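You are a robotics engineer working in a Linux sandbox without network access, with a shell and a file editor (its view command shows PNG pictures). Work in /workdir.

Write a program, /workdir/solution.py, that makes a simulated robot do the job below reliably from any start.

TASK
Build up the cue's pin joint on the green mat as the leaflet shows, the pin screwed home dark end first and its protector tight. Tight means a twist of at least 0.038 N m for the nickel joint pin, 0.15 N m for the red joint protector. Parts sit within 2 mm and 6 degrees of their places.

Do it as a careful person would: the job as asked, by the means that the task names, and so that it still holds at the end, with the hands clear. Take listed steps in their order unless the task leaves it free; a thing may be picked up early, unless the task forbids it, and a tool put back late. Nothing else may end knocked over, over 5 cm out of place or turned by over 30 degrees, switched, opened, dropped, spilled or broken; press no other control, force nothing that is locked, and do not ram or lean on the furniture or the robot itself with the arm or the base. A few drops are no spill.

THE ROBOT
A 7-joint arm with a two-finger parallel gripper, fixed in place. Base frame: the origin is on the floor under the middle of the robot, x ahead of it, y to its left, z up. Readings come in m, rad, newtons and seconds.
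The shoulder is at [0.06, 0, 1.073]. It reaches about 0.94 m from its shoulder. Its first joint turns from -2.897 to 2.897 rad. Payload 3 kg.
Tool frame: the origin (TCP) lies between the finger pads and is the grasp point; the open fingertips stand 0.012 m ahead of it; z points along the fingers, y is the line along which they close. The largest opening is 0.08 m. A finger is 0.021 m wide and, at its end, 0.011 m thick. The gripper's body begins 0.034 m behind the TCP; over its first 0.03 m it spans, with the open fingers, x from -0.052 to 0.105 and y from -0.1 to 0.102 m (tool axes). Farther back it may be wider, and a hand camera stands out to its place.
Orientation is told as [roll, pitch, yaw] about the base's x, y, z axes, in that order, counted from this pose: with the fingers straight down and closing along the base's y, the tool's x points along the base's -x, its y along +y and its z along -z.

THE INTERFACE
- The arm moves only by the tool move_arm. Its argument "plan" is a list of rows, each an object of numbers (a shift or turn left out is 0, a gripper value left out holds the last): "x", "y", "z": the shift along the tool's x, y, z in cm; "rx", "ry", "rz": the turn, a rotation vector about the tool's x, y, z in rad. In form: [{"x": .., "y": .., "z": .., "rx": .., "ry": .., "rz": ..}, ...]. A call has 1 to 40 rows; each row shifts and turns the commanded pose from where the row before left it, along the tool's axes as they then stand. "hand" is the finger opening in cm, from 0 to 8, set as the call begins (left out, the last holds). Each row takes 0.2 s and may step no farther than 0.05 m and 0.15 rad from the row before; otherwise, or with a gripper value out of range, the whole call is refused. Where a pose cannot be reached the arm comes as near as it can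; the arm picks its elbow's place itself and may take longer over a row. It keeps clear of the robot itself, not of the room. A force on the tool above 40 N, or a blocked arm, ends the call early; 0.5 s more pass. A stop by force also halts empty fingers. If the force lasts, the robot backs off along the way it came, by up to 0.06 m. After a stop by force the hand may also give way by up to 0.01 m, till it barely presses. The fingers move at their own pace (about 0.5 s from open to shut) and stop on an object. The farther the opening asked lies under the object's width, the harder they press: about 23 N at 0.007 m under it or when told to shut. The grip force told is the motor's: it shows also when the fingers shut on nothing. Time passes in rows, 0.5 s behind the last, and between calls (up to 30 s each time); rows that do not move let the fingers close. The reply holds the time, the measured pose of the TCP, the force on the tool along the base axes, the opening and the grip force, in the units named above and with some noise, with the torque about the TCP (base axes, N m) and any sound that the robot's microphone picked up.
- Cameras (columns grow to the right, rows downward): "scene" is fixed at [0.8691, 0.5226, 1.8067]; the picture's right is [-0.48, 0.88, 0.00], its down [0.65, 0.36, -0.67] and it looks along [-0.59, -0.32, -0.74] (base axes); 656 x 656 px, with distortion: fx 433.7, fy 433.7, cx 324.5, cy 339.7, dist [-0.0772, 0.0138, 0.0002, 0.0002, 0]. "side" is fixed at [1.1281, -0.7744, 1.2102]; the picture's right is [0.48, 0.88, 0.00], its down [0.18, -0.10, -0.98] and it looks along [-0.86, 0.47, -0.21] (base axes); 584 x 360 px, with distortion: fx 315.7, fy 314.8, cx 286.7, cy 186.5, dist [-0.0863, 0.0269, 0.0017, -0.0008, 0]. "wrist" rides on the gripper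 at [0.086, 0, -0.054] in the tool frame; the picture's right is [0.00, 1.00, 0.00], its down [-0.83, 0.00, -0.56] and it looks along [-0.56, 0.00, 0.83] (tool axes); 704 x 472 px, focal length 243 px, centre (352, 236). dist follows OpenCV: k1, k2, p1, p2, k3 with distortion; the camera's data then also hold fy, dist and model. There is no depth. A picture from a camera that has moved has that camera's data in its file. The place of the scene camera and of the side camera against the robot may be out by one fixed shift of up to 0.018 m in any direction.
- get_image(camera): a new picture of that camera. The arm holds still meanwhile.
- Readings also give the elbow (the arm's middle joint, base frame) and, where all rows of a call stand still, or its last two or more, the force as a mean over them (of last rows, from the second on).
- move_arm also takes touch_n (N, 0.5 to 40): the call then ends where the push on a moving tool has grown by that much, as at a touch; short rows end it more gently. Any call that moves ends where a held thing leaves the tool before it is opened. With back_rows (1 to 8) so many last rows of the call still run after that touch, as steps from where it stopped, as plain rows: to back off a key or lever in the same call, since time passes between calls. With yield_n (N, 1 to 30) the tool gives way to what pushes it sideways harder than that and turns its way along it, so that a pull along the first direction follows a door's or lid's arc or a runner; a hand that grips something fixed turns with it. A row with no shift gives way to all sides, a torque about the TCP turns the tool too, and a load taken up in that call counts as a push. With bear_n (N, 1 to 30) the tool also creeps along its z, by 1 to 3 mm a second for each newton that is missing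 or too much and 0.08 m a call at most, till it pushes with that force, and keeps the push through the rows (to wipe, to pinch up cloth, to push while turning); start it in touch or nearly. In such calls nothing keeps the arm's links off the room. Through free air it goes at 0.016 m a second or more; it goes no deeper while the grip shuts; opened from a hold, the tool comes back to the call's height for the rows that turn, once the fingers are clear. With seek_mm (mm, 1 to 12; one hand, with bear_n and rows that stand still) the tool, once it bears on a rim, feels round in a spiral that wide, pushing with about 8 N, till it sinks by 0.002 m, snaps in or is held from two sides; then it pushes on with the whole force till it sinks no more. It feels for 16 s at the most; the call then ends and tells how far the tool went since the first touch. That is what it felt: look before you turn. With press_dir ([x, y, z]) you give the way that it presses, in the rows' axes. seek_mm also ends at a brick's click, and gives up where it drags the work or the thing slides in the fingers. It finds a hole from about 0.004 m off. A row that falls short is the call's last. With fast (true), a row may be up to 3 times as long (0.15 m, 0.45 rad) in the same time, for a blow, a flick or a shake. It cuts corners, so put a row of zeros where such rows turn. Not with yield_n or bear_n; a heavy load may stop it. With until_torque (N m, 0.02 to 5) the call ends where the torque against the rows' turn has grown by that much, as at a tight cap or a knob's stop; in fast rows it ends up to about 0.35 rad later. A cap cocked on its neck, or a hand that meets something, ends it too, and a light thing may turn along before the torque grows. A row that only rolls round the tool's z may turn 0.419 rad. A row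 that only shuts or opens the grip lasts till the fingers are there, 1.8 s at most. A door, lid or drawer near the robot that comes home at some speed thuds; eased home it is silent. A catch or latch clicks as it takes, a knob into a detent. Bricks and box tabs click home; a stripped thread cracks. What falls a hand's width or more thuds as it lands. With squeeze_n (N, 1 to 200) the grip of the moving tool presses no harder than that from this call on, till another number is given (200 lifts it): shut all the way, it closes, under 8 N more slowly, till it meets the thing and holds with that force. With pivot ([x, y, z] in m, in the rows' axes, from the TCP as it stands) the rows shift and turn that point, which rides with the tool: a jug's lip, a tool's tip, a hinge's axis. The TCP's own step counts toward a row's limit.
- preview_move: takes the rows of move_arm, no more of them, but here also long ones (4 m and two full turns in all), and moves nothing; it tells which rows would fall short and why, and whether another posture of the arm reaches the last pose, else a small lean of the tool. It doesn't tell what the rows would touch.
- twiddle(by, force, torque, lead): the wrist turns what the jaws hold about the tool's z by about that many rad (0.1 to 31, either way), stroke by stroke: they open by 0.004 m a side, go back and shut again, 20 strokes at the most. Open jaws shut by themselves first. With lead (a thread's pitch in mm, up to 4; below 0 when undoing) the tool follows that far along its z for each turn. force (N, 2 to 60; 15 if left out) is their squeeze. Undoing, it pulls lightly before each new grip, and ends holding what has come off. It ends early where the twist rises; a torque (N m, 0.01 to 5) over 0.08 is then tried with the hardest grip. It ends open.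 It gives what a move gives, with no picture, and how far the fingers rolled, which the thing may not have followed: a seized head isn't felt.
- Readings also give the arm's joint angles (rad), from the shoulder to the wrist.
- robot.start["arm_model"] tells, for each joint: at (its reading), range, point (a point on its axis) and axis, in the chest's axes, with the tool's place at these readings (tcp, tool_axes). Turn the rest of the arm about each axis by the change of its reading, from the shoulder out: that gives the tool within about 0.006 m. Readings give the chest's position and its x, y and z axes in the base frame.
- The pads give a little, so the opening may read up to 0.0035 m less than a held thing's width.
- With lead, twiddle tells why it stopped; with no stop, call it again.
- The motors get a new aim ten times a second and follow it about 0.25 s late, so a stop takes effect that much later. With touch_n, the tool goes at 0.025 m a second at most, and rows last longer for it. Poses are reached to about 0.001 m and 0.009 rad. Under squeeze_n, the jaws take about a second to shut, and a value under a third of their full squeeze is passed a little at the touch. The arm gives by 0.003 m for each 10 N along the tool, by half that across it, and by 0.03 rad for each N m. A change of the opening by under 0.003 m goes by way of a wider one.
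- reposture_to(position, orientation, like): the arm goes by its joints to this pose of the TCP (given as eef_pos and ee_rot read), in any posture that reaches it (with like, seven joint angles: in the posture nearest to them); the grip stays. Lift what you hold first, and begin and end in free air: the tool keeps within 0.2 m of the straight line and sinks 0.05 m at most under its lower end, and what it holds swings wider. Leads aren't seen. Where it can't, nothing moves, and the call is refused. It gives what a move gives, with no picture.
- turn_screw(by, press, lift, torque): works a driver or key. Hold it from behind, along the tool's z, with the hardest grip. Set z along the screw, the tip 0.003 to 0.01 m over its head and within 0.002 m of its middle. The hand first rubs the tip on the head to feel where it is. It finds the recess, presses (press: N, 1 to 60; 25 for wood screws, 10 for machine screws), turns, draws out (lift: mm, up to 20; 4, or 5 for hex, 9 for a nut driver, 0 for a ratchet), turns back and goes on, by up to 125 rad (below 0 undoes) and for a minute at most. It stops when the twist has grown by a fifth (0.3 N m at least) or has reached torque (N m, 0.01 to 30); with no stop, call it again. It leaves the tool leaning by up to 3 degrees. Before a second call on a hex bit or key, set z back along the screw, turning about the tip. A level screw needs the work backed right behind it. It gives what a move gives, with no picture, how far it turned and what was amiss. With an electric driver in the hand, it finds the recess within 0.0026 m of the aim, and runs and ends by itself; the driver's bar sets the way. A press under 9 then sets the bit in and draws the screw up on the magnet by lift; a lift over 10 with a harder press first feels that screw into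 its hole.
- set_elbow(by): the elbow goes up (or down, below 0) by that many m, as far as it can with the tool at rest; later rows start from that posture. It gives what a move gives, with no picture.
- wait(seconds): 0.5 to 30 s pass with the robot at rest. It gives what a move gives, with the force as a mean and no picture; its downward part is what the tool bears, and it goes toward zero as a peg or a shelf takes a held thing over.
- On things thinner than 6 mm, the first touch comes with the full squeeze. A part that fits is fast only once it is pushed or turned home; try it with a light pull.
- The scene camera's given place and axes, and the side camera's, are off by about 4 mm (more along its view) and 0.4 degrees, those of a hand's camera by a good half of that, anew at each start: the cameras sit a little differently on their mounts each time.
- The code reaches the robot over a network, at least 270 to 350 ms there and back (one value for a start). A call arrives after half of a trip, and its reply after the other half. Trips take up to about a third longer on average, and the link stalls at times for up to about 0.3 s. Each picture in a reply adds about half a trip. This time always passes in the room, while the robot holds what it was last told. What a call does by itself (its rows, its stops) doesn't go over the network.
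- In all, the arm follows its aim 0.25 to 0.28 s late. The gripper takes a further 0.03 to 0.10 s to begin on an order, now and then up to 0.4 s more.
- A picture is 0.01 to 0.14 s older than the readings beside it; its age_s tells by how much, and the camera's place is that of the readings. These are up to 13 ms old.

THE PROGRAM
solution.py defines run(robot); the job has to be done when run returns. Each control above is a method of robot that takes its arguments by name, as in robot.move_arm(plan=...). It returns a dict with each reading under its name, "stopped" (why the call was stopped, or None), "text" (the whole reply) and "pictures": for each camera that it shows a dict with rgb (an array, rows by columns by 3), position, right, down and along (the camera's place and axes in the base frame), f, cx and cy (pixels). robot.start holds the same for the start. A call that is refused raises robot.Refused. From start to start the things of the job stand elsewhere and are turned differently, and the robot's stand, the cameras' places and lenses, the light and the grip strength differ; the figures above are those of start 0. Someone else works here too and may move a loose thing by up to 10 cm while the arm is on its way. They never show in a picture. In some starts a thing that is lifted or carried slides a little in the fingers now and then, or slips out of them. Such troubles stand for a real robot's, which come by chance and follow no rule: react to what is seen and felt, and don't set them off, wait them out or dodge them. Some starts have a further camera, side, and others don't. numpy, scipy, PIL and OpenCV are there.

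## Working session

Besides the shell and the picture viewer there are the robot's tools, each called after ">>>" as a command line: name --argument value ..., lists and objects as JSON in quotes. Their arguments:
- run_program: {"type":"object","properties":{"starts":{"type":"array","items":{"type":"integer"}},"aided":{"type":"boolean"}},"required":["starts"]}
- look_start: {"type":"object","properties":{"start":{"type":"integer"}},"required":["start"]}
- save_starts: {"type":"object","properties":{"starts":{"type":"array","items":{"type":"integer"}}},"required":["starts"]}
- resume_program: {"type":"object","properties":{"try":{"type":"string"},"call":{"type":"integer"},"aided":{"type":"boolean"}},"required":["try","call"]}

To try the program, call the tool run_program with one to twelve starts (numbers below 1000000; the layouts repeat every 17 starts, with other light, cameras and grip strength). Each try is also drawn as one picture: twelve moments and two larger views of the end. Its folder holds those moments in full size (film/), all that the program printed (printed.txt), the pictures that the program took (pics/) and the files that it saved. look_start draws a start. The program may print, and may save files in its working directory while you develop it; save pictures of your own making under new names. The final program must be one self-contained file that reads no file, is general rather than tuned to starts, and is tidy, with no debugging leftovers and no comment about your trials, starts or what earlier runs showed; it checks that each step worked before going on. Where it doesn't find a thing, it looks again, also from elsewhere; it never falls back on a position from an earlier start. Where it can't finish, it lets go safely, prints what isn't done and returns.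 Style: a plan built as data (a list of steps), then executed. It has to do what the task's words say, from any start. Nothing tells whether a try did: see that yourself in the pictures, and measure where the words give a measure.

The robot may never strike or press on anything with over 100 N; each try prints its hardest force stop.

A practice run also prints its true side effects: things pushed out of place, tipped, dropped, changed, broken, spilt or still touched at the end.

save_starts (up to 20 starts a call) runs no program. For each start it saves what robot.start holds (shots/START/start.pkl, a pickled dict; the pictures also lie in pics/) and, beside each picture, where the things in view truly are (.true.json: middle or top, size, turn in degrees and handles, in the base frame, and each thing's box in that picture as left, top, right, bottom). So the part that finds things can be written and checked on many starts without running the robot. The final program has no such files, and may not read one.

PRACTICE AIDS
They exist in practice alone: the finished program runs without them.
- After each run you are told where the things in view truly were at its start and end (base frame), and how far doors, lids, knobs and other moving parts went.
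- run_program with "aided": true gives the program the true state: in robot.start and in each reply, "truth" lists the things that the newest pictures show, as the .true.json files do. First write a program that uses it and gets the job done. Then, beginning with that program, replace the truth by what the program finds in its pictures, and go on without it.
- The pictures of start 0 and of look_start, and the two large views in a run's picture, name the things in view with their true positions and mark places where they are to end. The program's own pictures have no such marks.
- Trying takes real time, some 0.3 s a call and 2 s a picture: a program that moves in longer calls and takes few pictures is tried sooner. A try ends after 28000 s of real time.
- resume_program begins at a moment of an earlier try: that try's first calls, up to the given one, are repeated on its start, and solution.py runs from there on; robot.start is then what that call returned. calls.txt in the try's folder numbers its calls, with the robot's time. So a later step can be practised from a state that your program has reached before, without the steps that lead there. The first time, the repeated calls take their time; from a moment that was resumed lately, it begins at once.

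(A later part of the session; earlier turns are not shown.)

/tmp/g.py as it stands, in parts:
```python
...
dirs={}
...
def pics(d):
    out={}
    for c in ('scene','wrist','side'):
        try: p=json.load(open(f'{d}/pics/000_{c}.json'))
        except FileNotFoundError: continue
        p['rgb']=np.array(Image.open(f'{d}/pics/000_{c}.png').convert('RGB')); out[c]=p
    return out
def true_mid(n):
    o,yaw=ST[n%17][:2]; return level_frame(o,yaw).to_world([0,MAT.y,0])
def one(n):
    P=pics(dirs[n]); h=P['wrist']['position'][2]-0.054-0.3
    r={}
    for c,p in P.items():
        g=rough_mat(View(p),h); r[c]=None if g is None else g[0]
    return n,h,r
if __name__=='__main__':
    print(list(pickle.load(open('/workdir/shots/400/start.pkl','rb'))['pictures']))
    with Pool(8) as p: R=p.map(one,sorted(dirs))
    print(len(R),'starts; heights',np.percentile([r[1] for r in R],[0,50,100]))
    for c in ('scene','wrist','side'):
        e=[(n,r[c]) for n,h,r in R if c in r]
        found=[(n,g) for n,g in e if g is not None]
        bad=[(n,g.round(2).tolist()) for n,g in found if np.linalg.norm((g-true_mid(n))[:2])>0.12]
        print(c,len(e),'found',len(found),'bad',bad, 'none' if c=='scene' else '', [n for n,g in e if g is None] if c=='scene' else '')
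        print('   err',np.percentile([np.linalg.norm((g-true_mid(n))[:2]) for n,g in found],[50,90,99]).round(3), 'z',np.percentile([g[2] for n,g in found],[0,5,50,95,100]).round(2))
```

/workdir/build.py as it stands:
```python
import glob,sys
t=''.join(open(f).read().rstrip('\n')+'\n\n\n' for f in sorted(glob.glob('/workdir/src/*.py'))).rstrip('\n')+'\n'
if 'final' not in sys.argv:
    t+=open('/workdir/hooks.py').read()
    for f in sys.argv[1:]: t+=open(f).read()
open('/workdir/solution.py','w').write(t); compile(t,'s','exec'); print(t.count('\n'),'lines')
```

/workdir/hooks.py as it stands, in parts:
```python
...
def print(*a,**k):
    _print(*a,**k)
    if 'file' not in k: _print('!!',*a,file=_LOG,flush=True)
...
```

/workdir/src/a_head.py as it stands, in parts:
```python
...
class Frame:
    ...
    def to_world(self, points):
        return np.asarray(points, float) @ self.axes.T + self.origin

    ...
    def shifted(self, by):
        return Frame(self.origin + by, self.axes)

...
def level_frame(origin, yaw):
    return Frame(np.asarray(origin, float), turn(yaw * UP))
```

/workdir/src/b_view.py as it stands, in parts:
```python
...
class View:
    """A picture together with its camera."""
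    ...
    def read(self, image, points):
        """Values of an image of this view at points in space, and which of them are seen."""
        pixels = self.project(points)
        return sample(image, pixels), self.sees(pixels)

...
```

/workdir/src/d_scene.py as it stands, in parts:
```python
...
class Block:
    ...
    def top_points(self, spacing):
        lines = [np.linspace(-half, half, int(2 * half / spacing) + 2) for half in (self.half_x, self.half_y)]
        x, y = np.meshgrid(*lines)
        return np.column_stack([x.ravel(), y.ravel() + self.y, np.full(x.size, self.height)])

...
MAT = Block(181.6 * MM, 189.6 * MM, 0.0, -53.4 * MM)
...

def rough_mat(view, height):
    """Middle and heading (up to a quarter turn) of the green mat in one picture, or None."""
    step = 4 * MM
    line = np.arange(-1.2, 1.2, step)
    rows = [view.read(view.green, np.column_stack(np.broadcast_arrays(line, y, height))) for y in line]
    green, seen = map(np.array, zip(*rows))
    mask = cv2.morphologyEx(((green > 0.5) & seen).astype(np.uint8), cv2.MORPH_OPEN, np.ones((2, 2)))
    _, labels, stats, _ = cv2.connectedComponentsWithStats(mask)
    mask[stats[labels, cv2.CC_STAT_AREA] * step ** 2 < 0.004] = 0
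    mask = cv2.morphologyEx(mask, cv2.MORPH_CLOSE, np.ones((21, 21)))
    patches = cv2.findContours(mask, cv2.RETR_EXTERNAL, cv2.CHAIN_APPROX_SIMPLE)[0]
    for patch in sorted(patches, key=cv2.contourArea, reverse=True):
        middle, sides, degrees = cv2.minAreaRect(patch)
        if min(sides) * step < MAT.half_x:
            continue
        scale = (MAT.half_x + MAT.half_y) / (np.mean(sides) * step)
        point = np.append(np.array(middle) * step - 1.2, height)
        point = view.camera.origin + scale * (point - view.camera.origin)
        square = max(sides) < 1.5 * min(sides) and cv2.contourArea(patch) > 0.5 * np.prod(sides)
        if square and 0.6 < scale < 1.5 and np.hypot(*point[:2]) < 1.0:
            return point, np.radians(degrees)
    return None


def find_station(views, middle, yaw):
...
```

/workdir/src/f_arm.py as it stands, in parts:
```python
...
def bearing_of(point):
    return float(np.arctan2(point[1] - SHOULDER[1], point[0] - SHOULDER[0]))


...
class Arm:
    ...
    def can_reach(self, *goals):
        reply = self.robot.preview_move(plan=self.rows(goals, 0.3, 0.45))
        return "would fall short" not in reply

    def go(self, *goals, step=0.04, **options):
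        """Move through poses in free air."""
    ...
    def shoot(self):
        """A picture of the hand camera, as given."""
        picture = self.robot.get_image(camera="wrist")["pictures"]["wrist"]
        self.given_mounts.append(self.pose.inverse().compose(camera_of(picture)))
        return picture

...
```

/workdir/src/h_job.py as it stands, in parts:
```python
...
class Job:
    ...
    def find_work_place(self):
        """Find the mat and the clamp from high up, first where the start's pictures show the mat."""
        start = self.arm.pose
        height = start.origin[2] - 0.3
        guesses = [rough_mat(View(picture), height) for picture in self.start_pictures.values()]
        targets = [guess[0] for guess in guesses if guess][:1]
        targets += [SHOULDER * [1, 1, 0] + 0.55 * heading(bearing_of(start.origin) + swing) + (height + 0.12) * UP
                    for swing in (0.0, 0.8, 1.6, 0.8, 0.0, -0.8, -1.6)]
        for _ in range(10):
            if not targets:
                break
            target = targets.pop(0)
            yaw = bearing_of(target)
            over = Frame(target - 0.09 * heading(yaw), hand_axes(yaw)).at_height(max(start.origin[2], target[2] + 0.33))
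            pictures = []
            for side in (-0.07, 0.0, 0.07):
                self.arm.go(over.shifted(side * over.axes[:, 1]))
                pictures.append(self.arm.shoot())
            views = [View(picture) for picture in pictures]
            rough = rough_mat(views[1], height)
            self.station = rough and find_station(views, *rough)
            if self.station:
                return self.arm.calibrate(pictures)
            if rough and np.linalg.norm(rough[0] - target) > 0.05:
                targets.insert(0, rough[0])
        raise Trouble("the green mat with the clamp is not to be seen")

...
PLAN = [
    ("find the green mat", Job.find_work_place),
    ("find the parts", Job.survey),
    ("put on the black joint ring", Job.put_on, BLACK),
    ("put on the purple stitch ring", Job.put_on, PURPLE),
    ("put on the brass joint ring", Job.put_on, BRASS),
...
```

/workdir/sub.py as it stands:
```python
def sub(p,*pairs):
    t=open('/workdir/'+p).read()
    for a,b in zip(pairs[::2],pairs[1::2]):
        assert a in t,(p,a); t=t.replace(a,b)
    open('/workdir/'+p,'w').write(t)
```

View /workdir/shots/400/pics/000_scene.png

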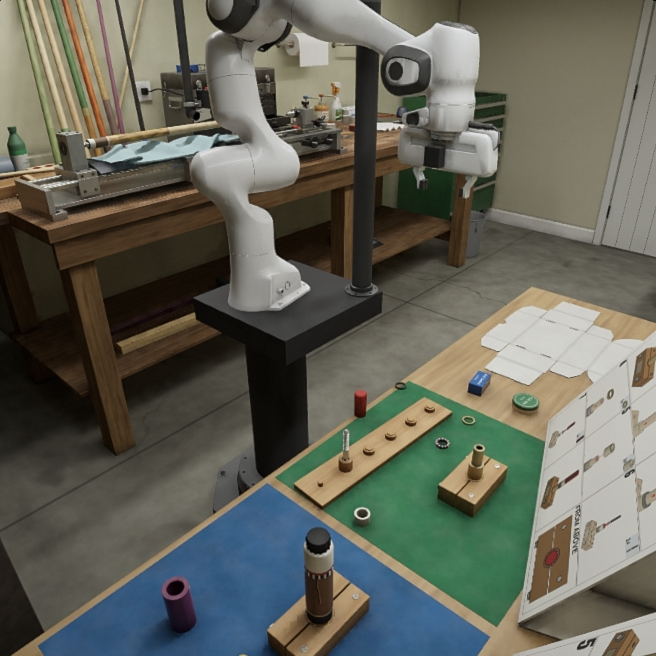

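```bash
cd /workdir && python - <<'E'
from sub import sub
sub('src/d_scene.py',
'''def rough_mat(view, height):
    """Middle and heading (up to a quarter turn) of the green mat in one picture, or None."""
''','''def green_patches(view, height):
    """Middles and headings (up to a quarter turn) of what may be the mat in one picture, the largest first."""
''',
'''            return point, np.radians(degrees)
    return None

''','''            yield point, np.radians(degrees)


def likeliest_patch(views, height):
    """The patch that shows most green in all the views together, or None."""
    def support(patch):
        points = level_frame(*patch).to_world(replace(MAT, y=0.0).top_points(0.03))
        return sum(np.mean(np.prod(view.read(view.green, points), 0)) for view in views)

    return max((patch for view in views for patch in green_patches(view, height)), key=support, default=None)

''')
sub('src/h_job.py',
'''        guesses = [rough_mat(View(picture), height) for picture in self.start_pictures.values()]
        targets = [guess[0] for guess in guesses if guess][:1]
''','''        guess = likeliest_patch([View(picture) for picture in self.start_pictures.values()], height)
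        targets = [guess[0]] if guess else []
''',
'''            pictures = []
            for side in (-0.07, 0.0, 0.07):
                self.arm.go(over.shifted(side * over.axes[:, 1]))
                pictures.append(self.arm.shoot())
''','''            poses = [over.shifted(side * over.axes[:, 1]) for side in (-0.07, 0.0, 0.07)]
            if not self.arm.can_reach(*poses):
                continue
            pictures = []
            for pose in poses:
                self.arm.go(pose)
                pictures.append(self.arm.shoot())
''',
"rough = rough_mat(views[1], height)","rough = next(green_patches(views[1], height), None)")
E
grep -n "rough_mat" src/*.py hooks.py
python - <<'E'
s=open('/tmp/g.py').read()
a=s.index('def one(n)')
s=s[:a]+'''
def one(n):
    P=pics(dirs[n]); h=P['wrist']['position'][2]-0.054-0.3
    V={c:View(p) for c,p in P.items()}
    r={}
    for name,cs in (('all',('scene','wrist','side')),('noside',('scene','wrist')),('scene',('scene',))):
        g=likeliest_patch([V[c] for c in cs if c in V],h); r[name]=None if g is None else g[0]
    return n,h,r,P['wrist']['position']
if __name__=='__main__':
    with Pool(8) as p: R=p.map(one,sorted(dirs))
    for c in ('all','noside','scene'):
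        found=[(n,r[c]) for n,h,r,_ in R if r[c] is not None]
        bad=[(n,g.round(2).tolist()) for n,g in found if np.linalg.norm((g-true_mid(n))[:2])>0.12]
        print(c,'found',len(found),'bad',bad,'none',[n for n,h,r,_ in R if r[c] is None])
        print('   err',np.percentile([np.linalg.norm((g-true_mid(n))[:2]) for n,g in found],[50,90,99]).round(3), 'z',np.percentile([g[2] for n,g in found],[0,5,50,95,100]).round(2))
    print('bearing mat - hand',np.percentile([bearing_of(true_mid(n))-bearing_of(np.array(p)+[0.086,0,0]) for n,h,r,p in R],[0,5,50,95,100]).round(2))
    print('bearing mat',np.percentile([bearing_of(true_mid(n)) for n,h,r,p in R],[0,50,100]).round(2))
'''
open('/tmp/g2.py','w').write(s)
E
python /tmp/g2.py
```

```text
all found 96 bad [(2, [0.51, 0.65, 0.66]), (419, [0.37, 0.77, 0.59])] none []
   err [0.027 0.066 0.128] z [0.59 0.68 0.71 0.73 0.74]
noside found 95 bad [(2, [0.51, 0.65, 0.66]), (212, [0.43, 0.76, 0.62]), (215, [0.36, 0.79, 0.61]), (419, [0.37, 0.77, 0.59])] none [213]
   err [0.028 0.076 0.148] z [0.59 0.65 0.7  0.73 0.74]
scene found 95 bad [(2, [0.51, 0.65, 0.66]), (215, [0.36, 0.79, 0.61]), (402, [0.36, 0.72, 0.61]), (419, [0.37, 0.77, 0.59])] none [213]
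   err [0.031 0.078 0.148] z [0.59 0.65 0.7  0.72 0.72]
bearing mat - hand [-0.79 -0.65  0.16  0.85  1.  ]
bearing mat [0.33 1.16 1.36]
```

```bash
cd /workdir && cat > first.py <<'E'

def _sweep(j):
    global likeliest_patch
    print('with guess', (j.station.origin*1000).round())
    j.arm.go(_J['start'])
    j.station=None
    likeliest_patch=lambda *a: None
def _show(j): print('without guess', (j.station.origin*1000).round(), 'calls', j.arm.robot.n)
def _note(j): _J['start']=j.arm.pose
PLAN[:]=[('note',_note),PLAN[0],('back',_sweep),PLAN[0],('show',_show)]
E
python build.py first.py
```

```text
1871 lines
```

>>> run_program --starts '[400,419,212,407]' --aided true

```text
start 400: the program ran to its end; ended at 26 s after 15 calls; force stops 0; side effects: none; picture: runs/049_start400/film.png
truly, at the start (base frame, m): black joint ring middle [0.136, 0.51, 0.742], turned -132.0 degrees; purple stitch ring middle [0.232, 0.664, 0.743], turned 151.0 degrees; brass joint ring middle [0.146, 0.665, 0.742], turned 147.0 degrees; cream joint collar middle [0.45, 0.667, 0.748], turned -84.0 degrees; nickel joint pin middle [0.391, 0.585, 0.788], turned -4.0 degrees; red joint protector middle [0.258, 0.507, 0.764], turned -90.0 degrees; white mailer right front ear middle [-0.138, 0.567, 0.741], turned to -0.0 degrees (shut 90.0, open 0.0); blue chalk box middle [0.04, 0.628, 0.751], turned 8.0 degrees; white mailer right inner wall middle [-0.062, 0.65, 0.741], turned to 0.0 degrees (shut 90.0, open 0.0); white mailer right wall top middle [-0.095, 0.65, 0.741], turned to 0.0 degrees (shut 90.0, open 0.0); white mailer right outer wall middle [-0.128, 0.65, 0.741], turned to -0.0 degrees (shut 90.0, open 0.0); white mailer front wall middle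 [-0.245, 0.566, 0.741], turned to 0.0 degrees (shut 90.0, open 0.0); white mailer middle [-0.245, 0.65, 0.741], turned 0.0 degrees; green tip tin middle [0.04, 0.723, 0.748], turned -6.0 degrees
truly, at the end (base frame, m): black joint ring middle [0.136, 0.51, 0.742], turned -132.0 degrees; purple stitch ring middle [0.232, 0.664, 0.743], turned 151.0 degrees; brass joint ring middle [0.146, 0.665, 0.742], turned 147.0 degrees; cream joint collar middle [0.45, 0.667, 0.748], turned -84.0 degrees; nickel joint pin middle [0.391, 0.585, 0.788], turned -4.0 degrees; red joint protector middle [0.258, 0.507, 0.764], turned -90.0 degrees
truly, parts that move: white mailer right front ear turns from 90 (shut) to 0 (open) degrees: -0 at the start, -0 to -0 on the way, -0 at the end; white mailer right inner wall turns from 90 (shut) to 0 (open) degrees: 0 at the start, 0 to 0 on the way, 0 at the end; white mailer right wall top turns from 90 (shut) to 0 (open) degrees: 0 at the start, 0 to 0 on the way, 0 at the end; white mailer right outer wall turns from 90 (shut) to 0 (open) degrees: -0 at the start, -0 to -0 on the way, -0 at the end; white mailer front wall turns from 90 (shut) to 0 (open) degrees: 0 at the start, 0 to 0 on the way, 0 at the end; white mailer right back ear turns from 90 (shut) to 0 (open) degrees: 0 at the start, 0 to 0 on the way, 0 at the end
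with guess [291. 756. 737.]
without guess [291. 756. 737.] calls 15
The pin joint is built.

start 419: the program ran to its end; ended at 26 s after 15 calls; force stops 0; side effects: none; picture: runs/049_start419/film.png
truly, at the start (base frame, m): cream joint collar middle [0.274, 0.682, 0.748], turned 35.0 degrees; nickel joint pin middle [0.321, 0.603, 0.788], turned 0.0 degrees; red joint protector middle [0.328, 0.724, 0.764], turned 166.0 degrees
truly, at the end (base frame, m): black joint ring middle [0.147, 0.521, 0.742], turned -176.0 degrees; purple stitch ring middle [0.166, 0.678, 0.743], turned 95.0 degrees; brass joint ring middle [0.218, 0.548, 0.742], turned -174.0 degrees; cream joint collar middle [0.274, 0.682, 0.748], turned 35.0 degrees; nickel joint pin middle [0.321, 0.603, 0.788], turned 0.0 degrees; red joint protector middle [0.328, 0.724, 0.764], turned 166.0 degrees
with guess [237. 754. 735.]
without guess [237. 757. 734.] calls 15
The pin joint is built.

start 212: the program ran to its end; ended at 23 s after 15 calls; force stops 0; side effects: none; picture: runs/049_start212/film.png
truly, at the start (base frame, m): black joint ring middle [0.514, 0.475, 0.742], turned 139.0 degrees; purple stitch ring middle [0.284, 0.486, 0.743], turned -111.0 degrees; brass joint ring middle [0.509, 0.499, 0.742], turned -72.0 degrees; cream joint collar middle [0.433, 0.492, 0.748], turned 87.0 degrees; nickel joint pin middle [0.422, 0.566, 0.788], turned -2.0 degrees; red joint protector middle [0.456, 0.725, 0.764], turned 143.0 degrees; joint parts board middle [0.341, 0.57, 0.755], turned -2.0 degrees
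truly, at the end (base frame, m): black joint ring middle [0.514, 0.475, 0.742], turned 139.0 degrees; purple stitch ring middle [0.284, 0.486, 0.743], turned -111.0 degrees; brass joint ring middle [0.509, 0.499, 0.742], turned -72.0 degrees; cream joint collar middle [0.433, 0.492, 0.748], turned 87.0 degrees; nickel joint pin middle [0.422, 0.566, 0.788], turned -2.0 degrees; red joint protector middle [0.456, 0.725, 0.764], turned 143.0 degrees
truly, parts that move: white mailer right inner wall turns from 90 (shut) to 0 (open) degrees: 0 at the start, 0 to 0 on the way, 0 at the end; white mailer right wall top turns from 90 (shut) to 0 (open) degrees: 0 at the start, 0 to 0 on the way, 0 at the end
with guess [339. 700. 740.]
without guess [335. 702. 741.] calls 15
The pin joint is built.

start 407: the program ran to its end; ended at 22 s after 15 calls; force stops 0; side effects: none; picture: runs/049_start407/film.png
truly, at the start (base frame, m): black joint ring middle [0.732, -0.019, 0.742], turned 119.0 degrees; purple stitch ring middle [0.62, 0.296, 0.743], turned -95.0 degrees; brass joint ring middle [0.517, 0.155, 0.742], turned -60.0 degrees; cream joint collar middle [0.808, 0.086, 0.748], turned -28.0 degrees; nickel joint pin middle [0.638, 0.095, 0.788], turned -45.0 degrees; red joint protector middle [0.644, 0.35, 0.764], turned 100.0 degrees; joint parts board middle [0.581, 0.152, 0.755], turned -45.0 degrees
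truly, at the end (base frame, m): black joint ring middle [0.732, -0.019, 0.742], turned 119.0 degrees; purple stitch ring middle [0.62, 0.296, 0.743], turned -95.0 degrees; brass joint ring middle [0.517, 0.155, 0.742], turned -60.0 degrees; cream joint collar middle [0.808, 0.086, 0.748], turned -28.0 degrees; nickel joint pin middle [0.638, 0.095, 0.788], turned -45.0 degrees; red joint protector middle [0.644, 0.35, 0.764], turned 100.0 degrees
truly, parts that move: white mailer right inner wall turns from 90 (shut) to 0 (open) degrees: 0 at the start, 0 to 0 on the way, 0 at the end; white mailer right wall top turns from 90 (shut) to 0 (open) degrees: 0 at the start, 0 to 0 on the way, 0 at the end; white mailer right outer wall turns from 90 (shut) to 0 (open) degrees: -0 at the start, -0 to -0 on the way, -0 at the end
with guess [740. 255. 742.]
without guess [740. 256. 738.] calls 15
The pin joint is built.
```

```bash
cd /workdir && python build.py final && awk 'length>120' solution.py; python -m pyflakes solution.py 2>&1 | head -3; cp solution.py /tmp/final_v3.py; md5sum solution.py; sed -n '/def find_work_place/,/raise Trouble/p' solution.py
```

```text
1785 lines
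python3.13: No module named pyflakes
a391fcd5843edba1bd7c8ae8ec760845  solution.py
    def find_work_place(self):
        """Find the mat and the clamp from high up, first where the start's pictures show the mat."""
        start = self.arm.pose
        height = start.origin[2] - 0.3
        guess = likeliest_patch([View(picture) for picture in self.start_pictures.values()], height)
        targets = [guess[0]] if guess else []
        targets += [SHOULDER * [1, 1, 0] + 0.55 * heading(bearing_of(start.origin) + swing) + (height + 0.12) * UP
                    for swing in (0.0, 0.8, 1.6, 0.8, 0.0, -0.8, -1.6)]
        for _ in range(10):
            if not targets:
                break
            target = targets.pop(0)
            yaw = bearing_of(target)
            over = Frame(target - 0.09 * heading(yaw), hand_axes(yaw)).at_height(max(start.origin[2], target[2] + 0.33))
            poses = [over.shifted(side * over.axes[:, 1]) for side in (-0.07, 0.0, 0.07)]
            if not self.arm.can_reach(*poses):
                continue
            pictures = []
            for pose in poses:
                self.arm.go(pose)
                pictures.append(self.arm.shoot())
            views = [View(picture) for picture in pictures]
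            rough = next(green_patches(views[1], height), None)
            self.station = rough and find_station(views, *rough)
            if self.station:
                return self.arm.calibrate(pictures)
            if rough and np.linalg.norm(rough[0] - target) > 0.05:
                targets.insert(0, rough[0])
        raise Trouble("the green mat with the clamp is not to be seen")
```

>>> run_program --starts '[500,501,502,503,504,505,506,507,508]'

```text
start 500: the program ran to its end; ended at 952 s after 278 calls; force stops 1, the hardest at 40 N; side effects: none; picture: runs/050_start500/film.png
truly, at the start (base frame, m): black joint ring middle [0.393, 0.497, 0.747], turned 161.0 degrees; purple stitch ring middle [0.264, 0.36, 0.743], turned -148.0 degrees; cream joint collar middle [0.375, 0.395, 0.748], turned -80.0 degrees; nickel joint pin middle [0.386, 0.456, 0.788], turned -1.0 degrees; red joint protector middle [0.173, 0.663, 0.764], turned -124.0 degrees; joint parts board middle [0.305, 0.458, 0.755], turned -1.0 degrees; screw-in bumper middle [0.66, 0.583, 0.875], turned 0.0 degrees; cream butt cap middle [0.66, 0.583, 0.872], turned 0.0 degrees; red trim ring middle [0.66, 0.583, 0.858], turned 0.0 degrees; black stitch ring middle [0.66, 0.583, 0.853], turned 0.0 degrees
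truly, at the end (base frame, m): purple stitch ring middle [0.34, 0.603, 0.799], turned -151.0 degrees; brass joint ring middle [0.34, 0.603, 0.804], turned -104.0 degrees; cream joint collar middle [0.34, 0.603, 0.814], turned -109.0 degrees; red joint protector middle [0.34, 0.603, 0.847], turned -147.0 degrees; joint parts board middle [0.305, 0.457, 0.755], turned -1.0 degrees; cream butt cap middle [0.66, 0.583, 0.872], turned 0.0 degrees; blue chalk box middle [0.09, 0.478, 0.751], turned 8.0 degrees; green tip tin middle [0.09, 0.573, 0.748], turned -6.0 degrees; cracked sleeve middle [0.66, 0.583, 0.818], turned 0.0 degrees; pin joint leaflet middle [0.258, 0.866, 0.873], turned -8.0 degrees; white mailer right inner wall middle [-0.012, 0.5, 0.741], turned to 0.0 degrees (shut 90.0, open 0.0)
truly, parts that move: white mailer right inner wall turns from 90 (shut) to 0 (open) degrees: 0 at the start, 0 to 0 on the way, 0 at the end; white mailer right wall top turns from 90 (shut) to 0 (open) degrees: 0 at the start, 0 to 0 on the way, 0 at the end; white mailer right outer wall turns from 90 (shut) to 0 (open) degrees: -0 at the start, -0 to -0 on the way, -0 at the end; white mailer right front ear turns from 90 (shut) to 0 (open) degrees: -0 at the start, -0 to -0 on the way, -0 at the end; white mailer right back ear turns from 90 (shut) to 0 (open) degrees: 0 at the start, 0 to 0 on the way, 0 at the end; white mailer right lid wing turns from 90 (shut) to 0 (open) degrees: 0 at the start, 0 to 0 on the way, 0 at the end; white mailer front wall turns from 90 (shut) to 0 (open) degrees: 0 at the start, 0 to 0 on the way, 0 at the end; white mailer back wall turns from 90 (shut) to 0 (open) degrees: -0 at the start, -0 to -0 on the way, -0 at the end
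The pin joint is built.

start 501: the program ran to its end; ended at 889 s after 264 calls; force stops 0; side effects: none; picture: runs/050_start501/film.png
truly, at the start (base frame, m): black joint ring middle [0.514, 0.475, 0.742], turned 139.0 degrees; brass joint ring middle [0.509, 0.499, 0.742], turned -72.0 degrees; cream joint collar middle [0.433, 0.492, 0.748], turned 87.0 degrees; nickel joint pin middle [0.422, 0.566, 0.788], turned -2.0 degrees; red joint protector middle [0.456, 0.725, 0.764], turned 143.0 degrees
truly, at the end (base frame, m): black joint ring middle [0.34, 0.703, 0.794], turned 139.0 degrees; purple stitch ring middle [0.34, 0.703, 0.799], turned -105.0 degrees; brass joint ring middle [0.34, 0.703, 0.804], turned -73.0 degrees; cream joint collar middle [0.34, 0.703, 0.814], turned 110.0 degrees; nickel joint pin middle [0.34, 0.703, 0.822], turned 13.0 degrees; red joint protector middle [0.34, 0.703, 0.847], turned -167.0 degrees; joint parts board middle [0.341, 0.57, 0.755], turned -2.0 degrees; screw-in bumper middle [0.66, 0.683, 0.875], turned 0.0 degrees; cream butt cap middle [0.66, 0.683, 0.872], turned 0.0 degrees; blue chalk box middle [0.09, 0.578, 0.751], turned 8.0 degrees; cracked sleeve middle [0.66, 0.683, 0.818], turned 0.0 degrees; green tip tin middle [0.09, 0.673, 0.748], turned -6.0 degrees; pin joint leaflet middle [0.277, 0.952, 0.873], turned 5.0 degrees; white mailer right inner wall middle [-0.012, 0.6, 0.741], turned to 0.0 degrees (shut 90.0, open 0.0)
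truly, parts that move: white mailer right inner wall turns from 90 (shut) to 0 (open) degrees: 0 at the start, 0 to 0 on the way, 0 at the end; white mailer right wall top turns from 90 (shut) to 0 (open) degrees: 0 at the start, 0 to 0 on the way, 0 at the end; white mailer right outer wall turns from 90 (shut) to 0 (open) degrees: -0 at the start, -0 to -0 on the way, -0 at the end; white mailer right front ear turns from 90 (shut) to 0 (open) degrees: -0 at the start, -0 to -0 on the way, -0 at the end; white mailer right back ear turns from 90 (shut) to 0 (open) degrees: 0 at the start, 0 to 0 on the way, 0 at the end; white mailer right lid wing turns from 90 (shut) to 0 (open) degrees: 0 at the start, 0 to 0 on the way, 0 at the end
The pin joint is built.

start 502: the program ran to its end; ended at 1184 s after 358 calls; force stops 0; side effects: none; picture: runs/050_start502/film.png
truly, at the start (base frame, m): black joint ring middle [0.136, 0.51, 0.742], turned -132.0 degrees; purple stitch ring middle [0.232, 0.664, 0.743], turned 151.0 degrees; brass joint ring middle [0.146, 0.665, 0.742], turned 147.0 degrees; cream joint collar middle [0.45, 0.667, 0.748], turned -84.0 degrees; nickel joint pin middle [0.39, 0.585, 0.788], turned -4.0 degrees; red joint protector middle [0.258, 0.508, 0.764], turned -90.0 degrees; white mailer right front ear middle [-0.138, 0.567, 0.741], turned to -0.0 degrees (shut 90.0, open 0.0); white mailer front wall middle [-0.245, 0.566, 0.741], turned to 0.0 degrees (shut 90.0, open 0.0); white mailer right outer wall middle [-0.128, 0.65, 0.741], turned to -0.0 degrees (shut 90.0, open 0.0); white mailer right wall top middle [-0.095, 0.65, 0.741], turned to 0.0 degrees (shut 90.0, open 0.0); white mailer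 right inner wall middle [-0.062, 0.65, 0.741], turned to 0.0 degrees (shut 90.0, open 0.0); white mailer middle [-0.245, 0.65, 0.741], turned 0.0 degrees; blue chalk box middle [0.04, 0.628, 0.751], turned 8.0 degrees; white mailer left front ear middle [-0.352, 0.567, 0.741], turned to -0.0 degrees (shut 90.0, open 0.0); white mailer right back ear middle [-0.138, 0.733, 0.741], turned to 0.0 degrees (shut 90.0, open 0.0); white mailer back wall middle [-0.245, 0.735, 0.741], turned to -0.0 degrees (shut 90.0, open 0.0)
truly, at the end (base frame, m): black joint ring middle [0.29, 0.753, 0.794], turned -139.0 degrees; purple stitch ring middle [0.29, 0.753, 0.799], turned 166.0 degrees; brass joint ring middle [0.29, 0.753, 0.804], turned 110.0 degrees; cream joint collar middle [0.29, 0.753, 0.814], turned -69.0 degrees; nickel joint pin middle [0.29, 0.753, 0.822], turned 11.0 degrees; red joint protector middle [0.29, 0.753, 0.847], turned -82.0 degrees; joint parts board middle [0.31, 0.591, 0.755], turned -4.0 degrees; screw-in bumper middle [0.61, 0.733, 0.875], turned 0.0 degrees; cream butt cap middle [0.61, 0.733, 0.872], turned 0.0 degrees; pin joint leaflet middle [0.226, 0.932, 0.873], turned 18.0 degrees; blue chalk box middle [0.04, 0.628, 0.751], turned 8.0 degrees; cracked sleeve middle [0.61, 0.733, 0.818], turned 0.0 degrees; green tip tin middle [0.04, 0.723, 0.748], turned -6.0 degrees; white mailer right inner wall middle [-0.062, 0.65, 0.741], turned to 0.0 degrees (shut 90.0, open 0.0)
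truly, parts that move: white mailer right front ear turns from 90 (shut) to 0 (open) degrees: -0 at the start, -0 to -0 on the way, -0 at the end; white mailer front wall turns from 90 (shut) to 0 (open) degrees: 0 at the start, 0 to 0 on the way, 0 at the end; white mailer right outer wall turns from 90 (shut) to 0 (open) degrees: -0 at the start, -0 to -0 on the way, -0 at the end; white mailer right wall top turns from 90 (shut) to 0 (open) degrees: 0 at the start, 0 to 0 on the way, 0 at the end; white mailer right inner wall turns from 90 (shut) to 0 (open) degrees: 0 at the start, 0 to 0 on the way, 0 at the end; white mailer left front ear turns from 90 (shut) to 0 (open) degrees: -0 at the start, -0 to -0 on the way, -0 at the end; white mailer right back ear turns from 90 (shut) to 0 (open) degrees: 0 at the start, 0 to 0 on the way, 0 at the end; white mailer back wall turns from 90 (shut) to 0 (open) degrees: -0 at the start, -0 to -0 on the way, -0 at the end
put on the purple stitch ring: a move was stopped (stopped in row 6: the held thing left the tool; the commanded pose is now the measured one)
put on the purple stitch ring: the fingers did not get the purple stitch ring
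put on the brass joint ring: a move was stopped (stopped in row 1: the held thing left the tool; the commanded pose is now the measured one)
The pin joint is built.

start 503: the program ran to its end; ended at 987 s after 284 calls; force stops 0; side effects: none; picture: runs/050_start503/film.png
truly, at the start (base frame, m): black joint ring middle [0.399, 0.508, 0.742], turned 83.0 degrees; purple stitch ring middle [0.246, 0.399, 0.743], turned -17.0 degrees; cream joint collar middle [0.438, 0.519, 0.748], turned 102.0 degrees; nickel joint pin middle [0.471, 0.453, 0.788], turned 0.0 degrees; red joint protector middle [0.383, 0.382, 0.764], turned -133.0 degrees; white mailer right inner wall middle [0.038, 0.5, 0.741], turned to 0.0 degrees (shut 90.0, open 0.0); white mailer right wall top middle [0.005, 0.5, 0.741], turned to 0.0 degrees (shut 90.0, open 0.0); white mailer right outer wall middle [-0.028, 0.5, 0.741], turned to -0.0 degrees (shut 90.0, open 0.0); blue chalk box middle [0.14, 0.478, 0.751], turned 8.0 degrees; green tip tin middle [0.14, 0.573, 0.748], turned -6.0 degrees; white mailer right back ear middle [-0.038, 0.583, 0.741], turned to 0.0 degrees (shut 90.0, open 0.0); white mailer right front ear middle [-0.038, 0.417, 0.741], turned to -0.0 degrees (shut 90.0, open 0.0); white mailer right lid wing middle [-0.044, 0.669, 0.741], turned to 0.0 degrees (shut 90.0, open 0.0); white mailer middle [-0.145, 0.5, 0.741], turned 0.0 degrees; white mailer back wall middle [-0.145, 0.585, 0.741], turned to -0.0 degrees (shut 90.0, open 0.0); white mailer front wall middle [-0.145, 0.416, 0.741], turned to 0.0 degrees (shut 90.0, open 0.0)
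truly, at the end (base frame, m): black joint ring middle [0.39, 0.603, 0.794], turned 53.0 degrees; purple stitch ring middle [0.39, 0.603, 0.799], turned -28.0 degrees; brass joint ring middle [0.39, 0.603, 0.804], turned -29.0 degrees; cream joint collar middle [0.39, 0.603, 0.814], turned 87.0 degrees; red joint protector middle [0.39, 0.603, 0.847], turned -124.0 degrees; joint parts board middle [0.39, 0.453, 0.755], turned 0.0 degrees; screw-in bumper middle [0.71, 0.583, 0.875], turned 0.0 degrees; cream butt cap middle [0.71, 0.583, 0.872], turned 0.0 degrees; blue chalk box middle [0.14, 0.478, 0.751], turned 8.0 degrees; green tip tin middle [0.14, 0.573, 0.748], turned -6.0 degrees; cracked sleeve middle [0.71, 0.583, 0.818], turned 0.0 degrees; pin joint leaflet middle [0.342, 0.814, 0.873], turned 2.0 degrees; white mailer right inner wall middle [0.038, 0.5, 0.741], turned to 0.0 degrees (shut 90.0, open 0.0)
truly, parts that move: white mailer right inner wall turns from 90 (shut) to 0 (open) degrees: 0 at the start, 0 to 0 on the way, 0 at the end; white mailer right wall top turns from 90 (shut) to 0 (open) degrees: 0 at the start, 0 to 0 on the way, 0 at the end; white mailer right outer wall turns from 90 (shut) to 0 (open) degrees: -0 at the start, -0 to -0 on the way, -0 at the end; white mailer right back ear turns from 90 (shut) to 0 (open) degrees: 0 at the start, 0 to 0 on the way, 0 at the end; white mailer right front ear turns from 90 (shut) to 0 (open) degrees: -0 at the start, -0 to -0 on the way, -0 at the end; white mailer right lid wing turns from 90 (shut) to 0 (open) degrees: 0 at the start, 0 to 0 on the way, 0 at the end; white mailer back wall turns from 90 (shut) to 0 (open) degrees: -0 at the start, -0 to -0 on the way, -0 at the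 end; white mailer front wall turns from 90 (shut) to 0 (open) degrees: 0 at the start, 0 to 0 on the way, 0 at the end
The pin joint is built.

start 504: the program ran to its end; ended at 900 s after 265 calls; force stops 0; side effects: none; picture: runs/050_start504/film.png
truly, at the start (base frame, m): black joint ring middle [0.147, 0.521, 0.742], turned -176.0 degrees; purple stitch ring middle [0.166, 0.678, 0.743], turned 95.0 degrees; brass joint ring middle [0.218, 0.548, 0.742], turned -174.0 degrees; cream joint collar middle [0.274, 0.682, 0.748], turned 35.0 degrees; nickel joint pin middle [0.321, 0.603, 0.788], turned 0.0 degrees; red joint protector middle [0.328, 0.724, 0.764], turned 166.0 degrees; blue chalk box middle [-0.01, 0.628, 0.751], turned 8.0 degrees; white mailer right inner wall middle [-0.112, 0.65, 0.741], turned to 0.0 degrees (shut 90.0, open 0.0); green tip tin middle [-0.01, 0.723, 0.748], turned -6.0 degrees; joint parts board middle [0.24, 0.603, 0.755], turned 0.0 degrees; white mailer right front ear middle [-0.188, 0.567, 0.741], turned to -0.0 degrees (shut 90.0, open 0.0); white mailer right outer wall middle [-0.178, 0.65, 0.741], turned to -0.0 degrees (shut 90.0, open 0.0)
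truly, at the end (base frame, m): black joint ring middle [0.24, 0.753, 0.794], turned 154.0 degrees; purple stitch ring middle [0.24, 0.753, 0.799], turned 87.0 degrees; brass joint ring middle [0.24, 0.753, 0.804], turned -173.0 degrees; cream joint collar middle [0.24, 0.753, 0.814], turned 44.0 degrees; red joint protector middle [0.24, 0.753, 0.847], turned 136.0 degrees; joint parts board middle [0.24, 0.603, 0.755], turned 0.0 degrees; pin joint leaflet middle [0.192, 0.928, 0.873], turned -5.0 degrees; screw-in bumper middle [0.56, 0.733, 0.875], turned 0.0 degrees; cream butt cap middle [0.56, 0.733, 0.872], turned 0.0 degrees; blue chalk box middle [-0.01, 0.628, 0.751], turned 8.0 degrees; cracked sleeve middle [0.56, 0.733, 0.818], turned 0.0 degrees; green tip tin middle [-0.01, 0.723, 0.748], turned -6.0 degrees; white mailer right inner wall middle [-0.112, 0.65, 0.741], turned to 0.0 degrees (shut 90.0, open 0.0)
truly, parts that move: white mailer right inner wall turns from 90 (shut) to 0 (open) degrees: 0 at the start, 0 to 0 on the way, 0 at the end; white mailer right front ear turns from 90 (shut) to 0 (open) degrees: -0 at the start, -0 to -0 on the way, -0 at the end; white mailer right outer wall turns from 90 (shut) to 0 (open) degrees: -0 at the start, -0 to -0 on the way, -0 at the end; white mailer right back ear turns from 90 (shut) to 0 (open) degrees: 0 at the start, 0 to 0 on the way, 0 at the end; white mailer right lid wing turns from 90 (shut) to 0 (open) degrees: 0 at the start, 0 to 0 on the way, 0 at the end; white mailer right wall top turns from 90 (shut) to 0 (open) degrees: 0 at the start, 0 to 0 on the way, 0 at the end; white mailer front wall turns from 90 (shut) to 0 (open) degrees: 0 at the start, 0 to 0 on the way, 0 at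 the end
The pin joint is built.

start 505: the program ran to its end; ended at 1003 s after 294 calls; force stops 0; side effects: none; picture: runs/050_start505/film.png
truly, at the start (base frame, m): black joint ring middle [0.468, 0.431, 0.742], turned 111.0 degrees; purple stitch ring middle [0.212, 0.429, 0.743], turned 2.0 degrees; brass joint ring middle [0.42, 0.572, 0.742], turned 102.0 degrees; cream joint collar middle [0.34, 0.48, 0.758], turned 105.0 degrees; nickel joint pin middle [0.464, 0.508, 0.788], turned -1.0 degrees; red joint protector middle [0.518, 0.624, 0.764], turned -21.0 degrees; white mailer right front ear middle [-0.038, 0.467, 0.741], turned to -0.0 degrees (shut 90.0, open 0.0); white mailer right wall top middle [0.005, 0.55, 0.741], turned to 0.0 degrees (shut 90.0, open 0.0); white mailer right inner wall middle [0.038, 0.55, 0.741], turned to 0.0 degrees (shut 90.0, open 0.0); white mailer right outer wall middle [-0.028, 0.55, 0.741], turned to -0.0 degrees (shut 90.0, open 0.0); blue chalk box middle [0.14, 0.528, 0.751], turned 8.0 degrees; white mailer front wall middle [-0.145, 0.466, 0.741], turned to 0.0 degrees (shut 90.0, open 0.0); white mailer right back ear middle [-0.038, 0.633, 0.741], turned to 0.0 degrees (shut 90.0, open 0.0); white mailer middle [-0.145, 0.55, 0.741], turned 0.0 degrees; green tip tin middle [0.14, 0.623, 0.748], turned -6.0 degrees; white mailer back wall middle [-0.145, 0.635, 0.741], turned to -0.0 degrees (shut 90.0, open 0.0)
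truly, at the end (base frame, m): black joint ring middle [0.39, 0.653, 0.794], turned 119.0 degrees; purple stitch ring middle [0.39, 0.653, 0.799], turned -90.0 degrees; cream joint collar middle [0.39, 0.653, 0.814], turned 97.0 degrees; red joint protector middle [0.39, 0.653, 0.847], turned -14.0 degrees; joint parts board middle [0.384, 0.509, 0.755], turned -1.0 degrees; screw-in bumper middle [0.71, 0.633, 0.875], turned 0.0 degrees; cream butt cap middle [0.71, 0.633, 0.872], turned 0.0 degrees; blue chalk box middle [0.14, 0.528, 0.751], turned 8.0 degrees; cracked sleeve middle [0.71, 0.633, 0.818], turned 0.0 degrees; green tip tin middle [0.14, 0.623, 0.748], turned -6.0 degrees; pin joint leaflet middle [0.321, 0.889, 0.873], turned -18.0 degrees; white mailer right inner wall middle [0.038, 0.55, 0.741], turned to 0.0 degrees (shut 90.0, open 0.0)
truly, parts that move: white mailer right front ear turns from 90 (shut) to 0 (open) degrees: -0 at the start, -0 to -0 on the way, -0 at the end; white mailer right wall top turns from 90 (shut) to 0 (open) degrees: 0 at the start, 0 to 0 on the way, 0 at the end; white mailer right inner wall turns from 90 (shut) to 0 (open) degrees: 0 at the start, 0 to 0 on the way, 0 at the end; white mailer right outer wall turns from 90 (shut) to 0 (open) degrees: -0 at the start, -0 to -0 on the way, -0 at the end; white mailer front wall turns from 90 (shut) to 0 (open) degrees: 0 at the start, 0 to 0 on the way, 0 at the end; white mailer right back ear turns from 90 (shut) to 0 (open) degrees: 0 at the start, 0 to 0 on the way, 0 at the end; white mailer back wall turns from 90 (shut) to 0 (open) degrees: -0 at the start, -0 to -0 on the way, -0 at the end; white mailer right lid wing turns from 90 (shut) to 0 (open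) degrees: 0 at the start, 0 to 0 on the way, 0 at the end
put on the purple stitch ring: the purple stitch ring is no longer where it was
The pin joint is built.

start 506: the program ran to its end; ended at 983 s after 291 calls; force stops 0; side effects: none; picture: runs/050_start506/film.png
truly, at the start (base frame, m): black joint ring middle [0.376, 0.378, 0.742], turned 96.0 degrees; purple stitch ring middle [0.11, 0.414, 0.743], turned 123.0 degrees; brass joint ring middle [0.19, 0.465, 0.752], turned 72.0 degrees; cream joint collar middle [0.426, 0.377, 0.748], turned 132.0 degrees; nickel joint pin middle [0.371, 0.453, 0.788], turned 0.0 degrees; red joint protector middle [0.282, 0.521, 0.764], turned -42.0 degrees; joint parts board middle [0.29, 0.453, 0.755], turned 0.0 degrees; screw-in bumper middle [0.61, 0.583, 0.875], turned 0.0 degrees; cream butt cap middle [0.61, 0.583, 0.872], turned 0.0 degrees; red trim ring middle [0.61, 0.583, 0.858], turned 0.0 degrees; black stitch ring middle [0.61, 0.583, 0.853], turned 0.0 degrees; cracked sleeve middle [0.61, 0.583, 0.818], turned 0.0 degrees; sleeve middle [0.715, 0.458, 0.772], turned 0.0 degrees
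truly, at the end (base frame, m): black joint ring middle [0.29, 0.603, 0.794], turned 90.0 degrees; purple stitch ring middle [0.29, 0.603, 0.799], turned -152.0 degrees; brass joint ring middle [0.29, 0.603, 0.804], turned 5.0 degrees; cream joint collar middle [0.29, 0.603, 0.814], turned 140.0 degrees; nickel joint pin middle [0.29, 0.603, 0.822], turned 14.0 degrees; red joint protector middle [0.29, 0.603, 0.847], turned -34.0 degrees; joint parts board middle [0.29, 0.453, 0.755], turned 0.0 degrees; screw-in bumper middle [0.61, 0.583, 0.875], turned 0.0 degrees; cream butt cap middle [0.61, 0.583, 0.872], turned 0.0 degrees; red trim ring middle [0.61, 0.583, 0.858], turned 0.0 degrees; black stitch ring middle [0.61, 0.583, 0.853], turned 0.0 degrees; blue chalk box middle [0.04, 0.478, 0.751], turned 8.0 degrees; cracked sleeve middle [0.61, 0.583, 0.818], turned 0.0 degrees; green tip tin middle [0.04, 0.573, 0.748], turned -6.0 degrees; pin joint leaflet middle [0.216, 0.858, 0.873], turned 16.0 degrees; white mailer right inner wall middle [-0.062, 0.5, 0.741], turned to 0.0 degrees (shut 90.0, open 0.0)
truly, parts that move: white mailer right inner wall turns from 90 (shut) to 0 (open) degrees: 0 at the start, 0 to 0 on the way, 0 at the end; white mailer right wall top turns from 90 (shut) to 0 (open) degrees: 0 at the start, 0 to 0 on the way, 0 at the end; white mailer right outer wall turns from 90 (shut) to 0 (open) degrees: -0 at the start, -0 to -0 on the way, -0 at the end; white mailer right front ear turns from 90 (shut) to 0 (open) degrees: -0 at the start, -0 to -0 on the way, -0 at the end; white mailer right back ear turns from 90 (shut) to 0 (open) degrees: 0 at the start, 0 to 0 on the way, 0 at the end; white mailer right lid wing turns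 from 90 (shut) to 0 (open) degrees: 0 at the start, 0 to 0 on the way, 0 at the end; white mailer front wall turns from 90 (shut) to 0 (open) degrees: 0 at the start, 0 to 0 on the way, 0 at the end
put on the black joint ring: the black joint ring is no longer where it was
The pin joint is built.

start 507: the program ran to its end; ended at 1123 s after 344 calls; force stops 0; side effects: none; picture: runs/050_start507/film.png
truly, at the start (base frame, m): purple stitch ring middle [0.32, 0.419, 0.743], turned 85.0 degrees; cream joint collar middle [0.022, 0.417, 0.748], turned -68.0 degrees; red joint protector middle [0.359, 0.581, 0.764], turned 168.0 degrees; screw-in bumper middle [0.51, 0.633, 0.875], turned 0.0 degrees; sleeve middle [0.615, 0.508, 0.772], turned 0.0 degrees; cream butt cap middle [0.51, 0.633, 0.872], turned 0.0 degrees; red trim ring middle [0.51, 0.633, 0.858], turned 0.0 degrees; black stitch ring middle [0.51, 0.633, 0.853], turned 0.0 degrees; cracked sleeve middle [0.51, 0.633, 0.818], turned 0.0 degrees
truly, at the end (base frame, m): black joint ring middle [0.19, 0.653, 0.794], turned -44.0 degrees; purple stitch ring middle [0.19, 0.653, 0.799], turned 101.0 degrees; brass joint ring middle [0.19, 0.653, 0.804], turned -89.0 degrees; cream joint collar middle [0.19, 0.653, 0.814], turned -105.0 degrees; red joint protector middle [0.19, 0.653, 0.847], turned 175.0 degrees; joint parts board middle [0.191, 0.503, 0.755], turned 0.0 degrees; cream butt cap middle [0.51, 0.633, 0.872], turned 0.0 degrees; cracked sleeve middle [0.51, 0.633, 0.818], turned 0.0 degrees; blue chalk box middle [-0.06, 0.528, 0.751], turned 8.0 degrees; green tip tin middle [-0.06, 0.623, 0.748], turned -6.0 degrees; pin joint leaflet middle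 [0.135, 0.904, 0.873], turned 5.0 degrees; white mailer right inner wall middle [-0.162, 0.55, 0.741], turned to 0.0 degrees (shut 90.0, open 0.0)
truly, parts that move: white mailer right inner wall turns from 90 (shut) to 0 (open) degrees: 0 at the start, 0 to 0 on the way, 0 at the end; white mailer right wall top turns from 90 (shut) to 0 (open) degrees: 0 at the start, 0 to 0 on the way, 0 at the end; white mailer right outer wall turns from 90 (shut) to 0 (open) degrees: -0 at the start, -0 to -0 on the way, -0 at the end; white mailer right front ear turns from 90 (shut) to 0 (open) degrees: -0 at the start, -0 to -0 on the way, -0 at the end; white mailer right back ear turns from 90 (shut) to 0 (open) degrees: 0 at the start, 0 to 0 on the way, 0 at the end; white mailer front wall turns from 90 (shut) to 0 (open) degrees: 0 at the start, 0 to 0 on the way, 0 at the end; white mailer right lid wing turns from 90 (shut) to 0 (open) degrees: 0 at the start, 0 to 0 on the way, 0 at the end; white mailer back wall turns from 90 (shut) to 0 (open) degrees: -0 at the start, -0 to -0 on the way, -0 at the end
put on the brass joint ring: the brass joint ring does not go on
The pin joint is built.

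start 508: the program ran to its end; ended at 958 s after 280 calls; force stops 0; side effects: none; picture: runs/050_start508/film.png
truly, at the start (base frame, m): black joint ring middle [0.334, 0.483, 0.742], turned -36.0 degrees; purple stitch ring middle [0.3, 0.598, 0.748], turned 111.0 degrees; cream joint collar middle [0.229, 0.604, 0.752], turned -41.0 degrees; nickel joint pin middle [0.413, 0.554, 0.788], turned -2.0 degrees; red joint protector middle [0.229, 0.727, 0.764], turned 84.0 degrees; joint parts board middle [0.332, 0.557, 0.755], turned -2.0 degrees
truly, at the end (base frame, m): purple stitch ring middle [0.34, 0.703, 0.799], turned 105.0 degrees; brass joint ring middle [0.34, 0.703, 0.804], turned 111.0 degrees; cream joint collar middle [0.34, 0.703, 0.814], turned -46.0 degrees; red joint protector middle [0.34, 0.703, 0.847], turned 69.0 degrees; joint parts board middle [0.331, 0.553, 0.755], turned -1.0 degrees; cream butt cap middle [0.66, 0.683, 0.872], turned 0.0 degrees; blue chalk box middle [0.09, 0.578, 0.751], turned 8.0 degrees; cracked sleeve middle [0.66, 0.683, 0.818], turned 0.0 degrees; green tip tin middle [0.09, 0.673, 0.748], turned -6.0 degrees; pin joint leaflet middle [0.288, 0.975, 0.873], turned 5.0 degrees; white mailer right inner wall middle [-0.012, 0.6, 0.741], turned to 0.0 degrees (shut 90.0, open 0.0)
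truly, parts that move: white mailer right inner wall turns from 90 (shut) to 0 (open) degrees: 0 at the start, 0 to 0 on the way, 0 at the end; white mailer right wall top turns from 90 (shut) to 0 (open) degrees: 0 at the start, 0 to 0 on the way, 0 at the end; white mailer right outer wall turns from 90 (shut) to 0 (open) degrees: -0 at the start, -0 to -0 on the way, -0 at the end; white mailer right front ear turns from 90 (shut) to 0 (open) degrees: -0 at the start, -0 to -0 on the way, -0 at the end; white mailer right back ear turns from 90 (shut) to 0 (open) degrees: 0 at the start, 0 to 0 on the way, 0 at the end; white mailer right lid wing turns from 90 (shut) to 0 (open) degrees: 0 at the start, 0 to 0 on the way, 0 at the end; white mailer front wall turns from 90 (shut) to 0 (open) degrees: 0 at the start, 0 to 0 on the way, 0 at the end; white mailer back wall turns from 90 (shut) to 0 (open) degrees: -0 at the start, -0 to -0 on the way, -0 at the end
The pin joint is built.
```

```bash
cd /workdir; md5sum solution.py
```

```text
a391fcd5843edba1bd7c8ae8ec760845  solution.py
```

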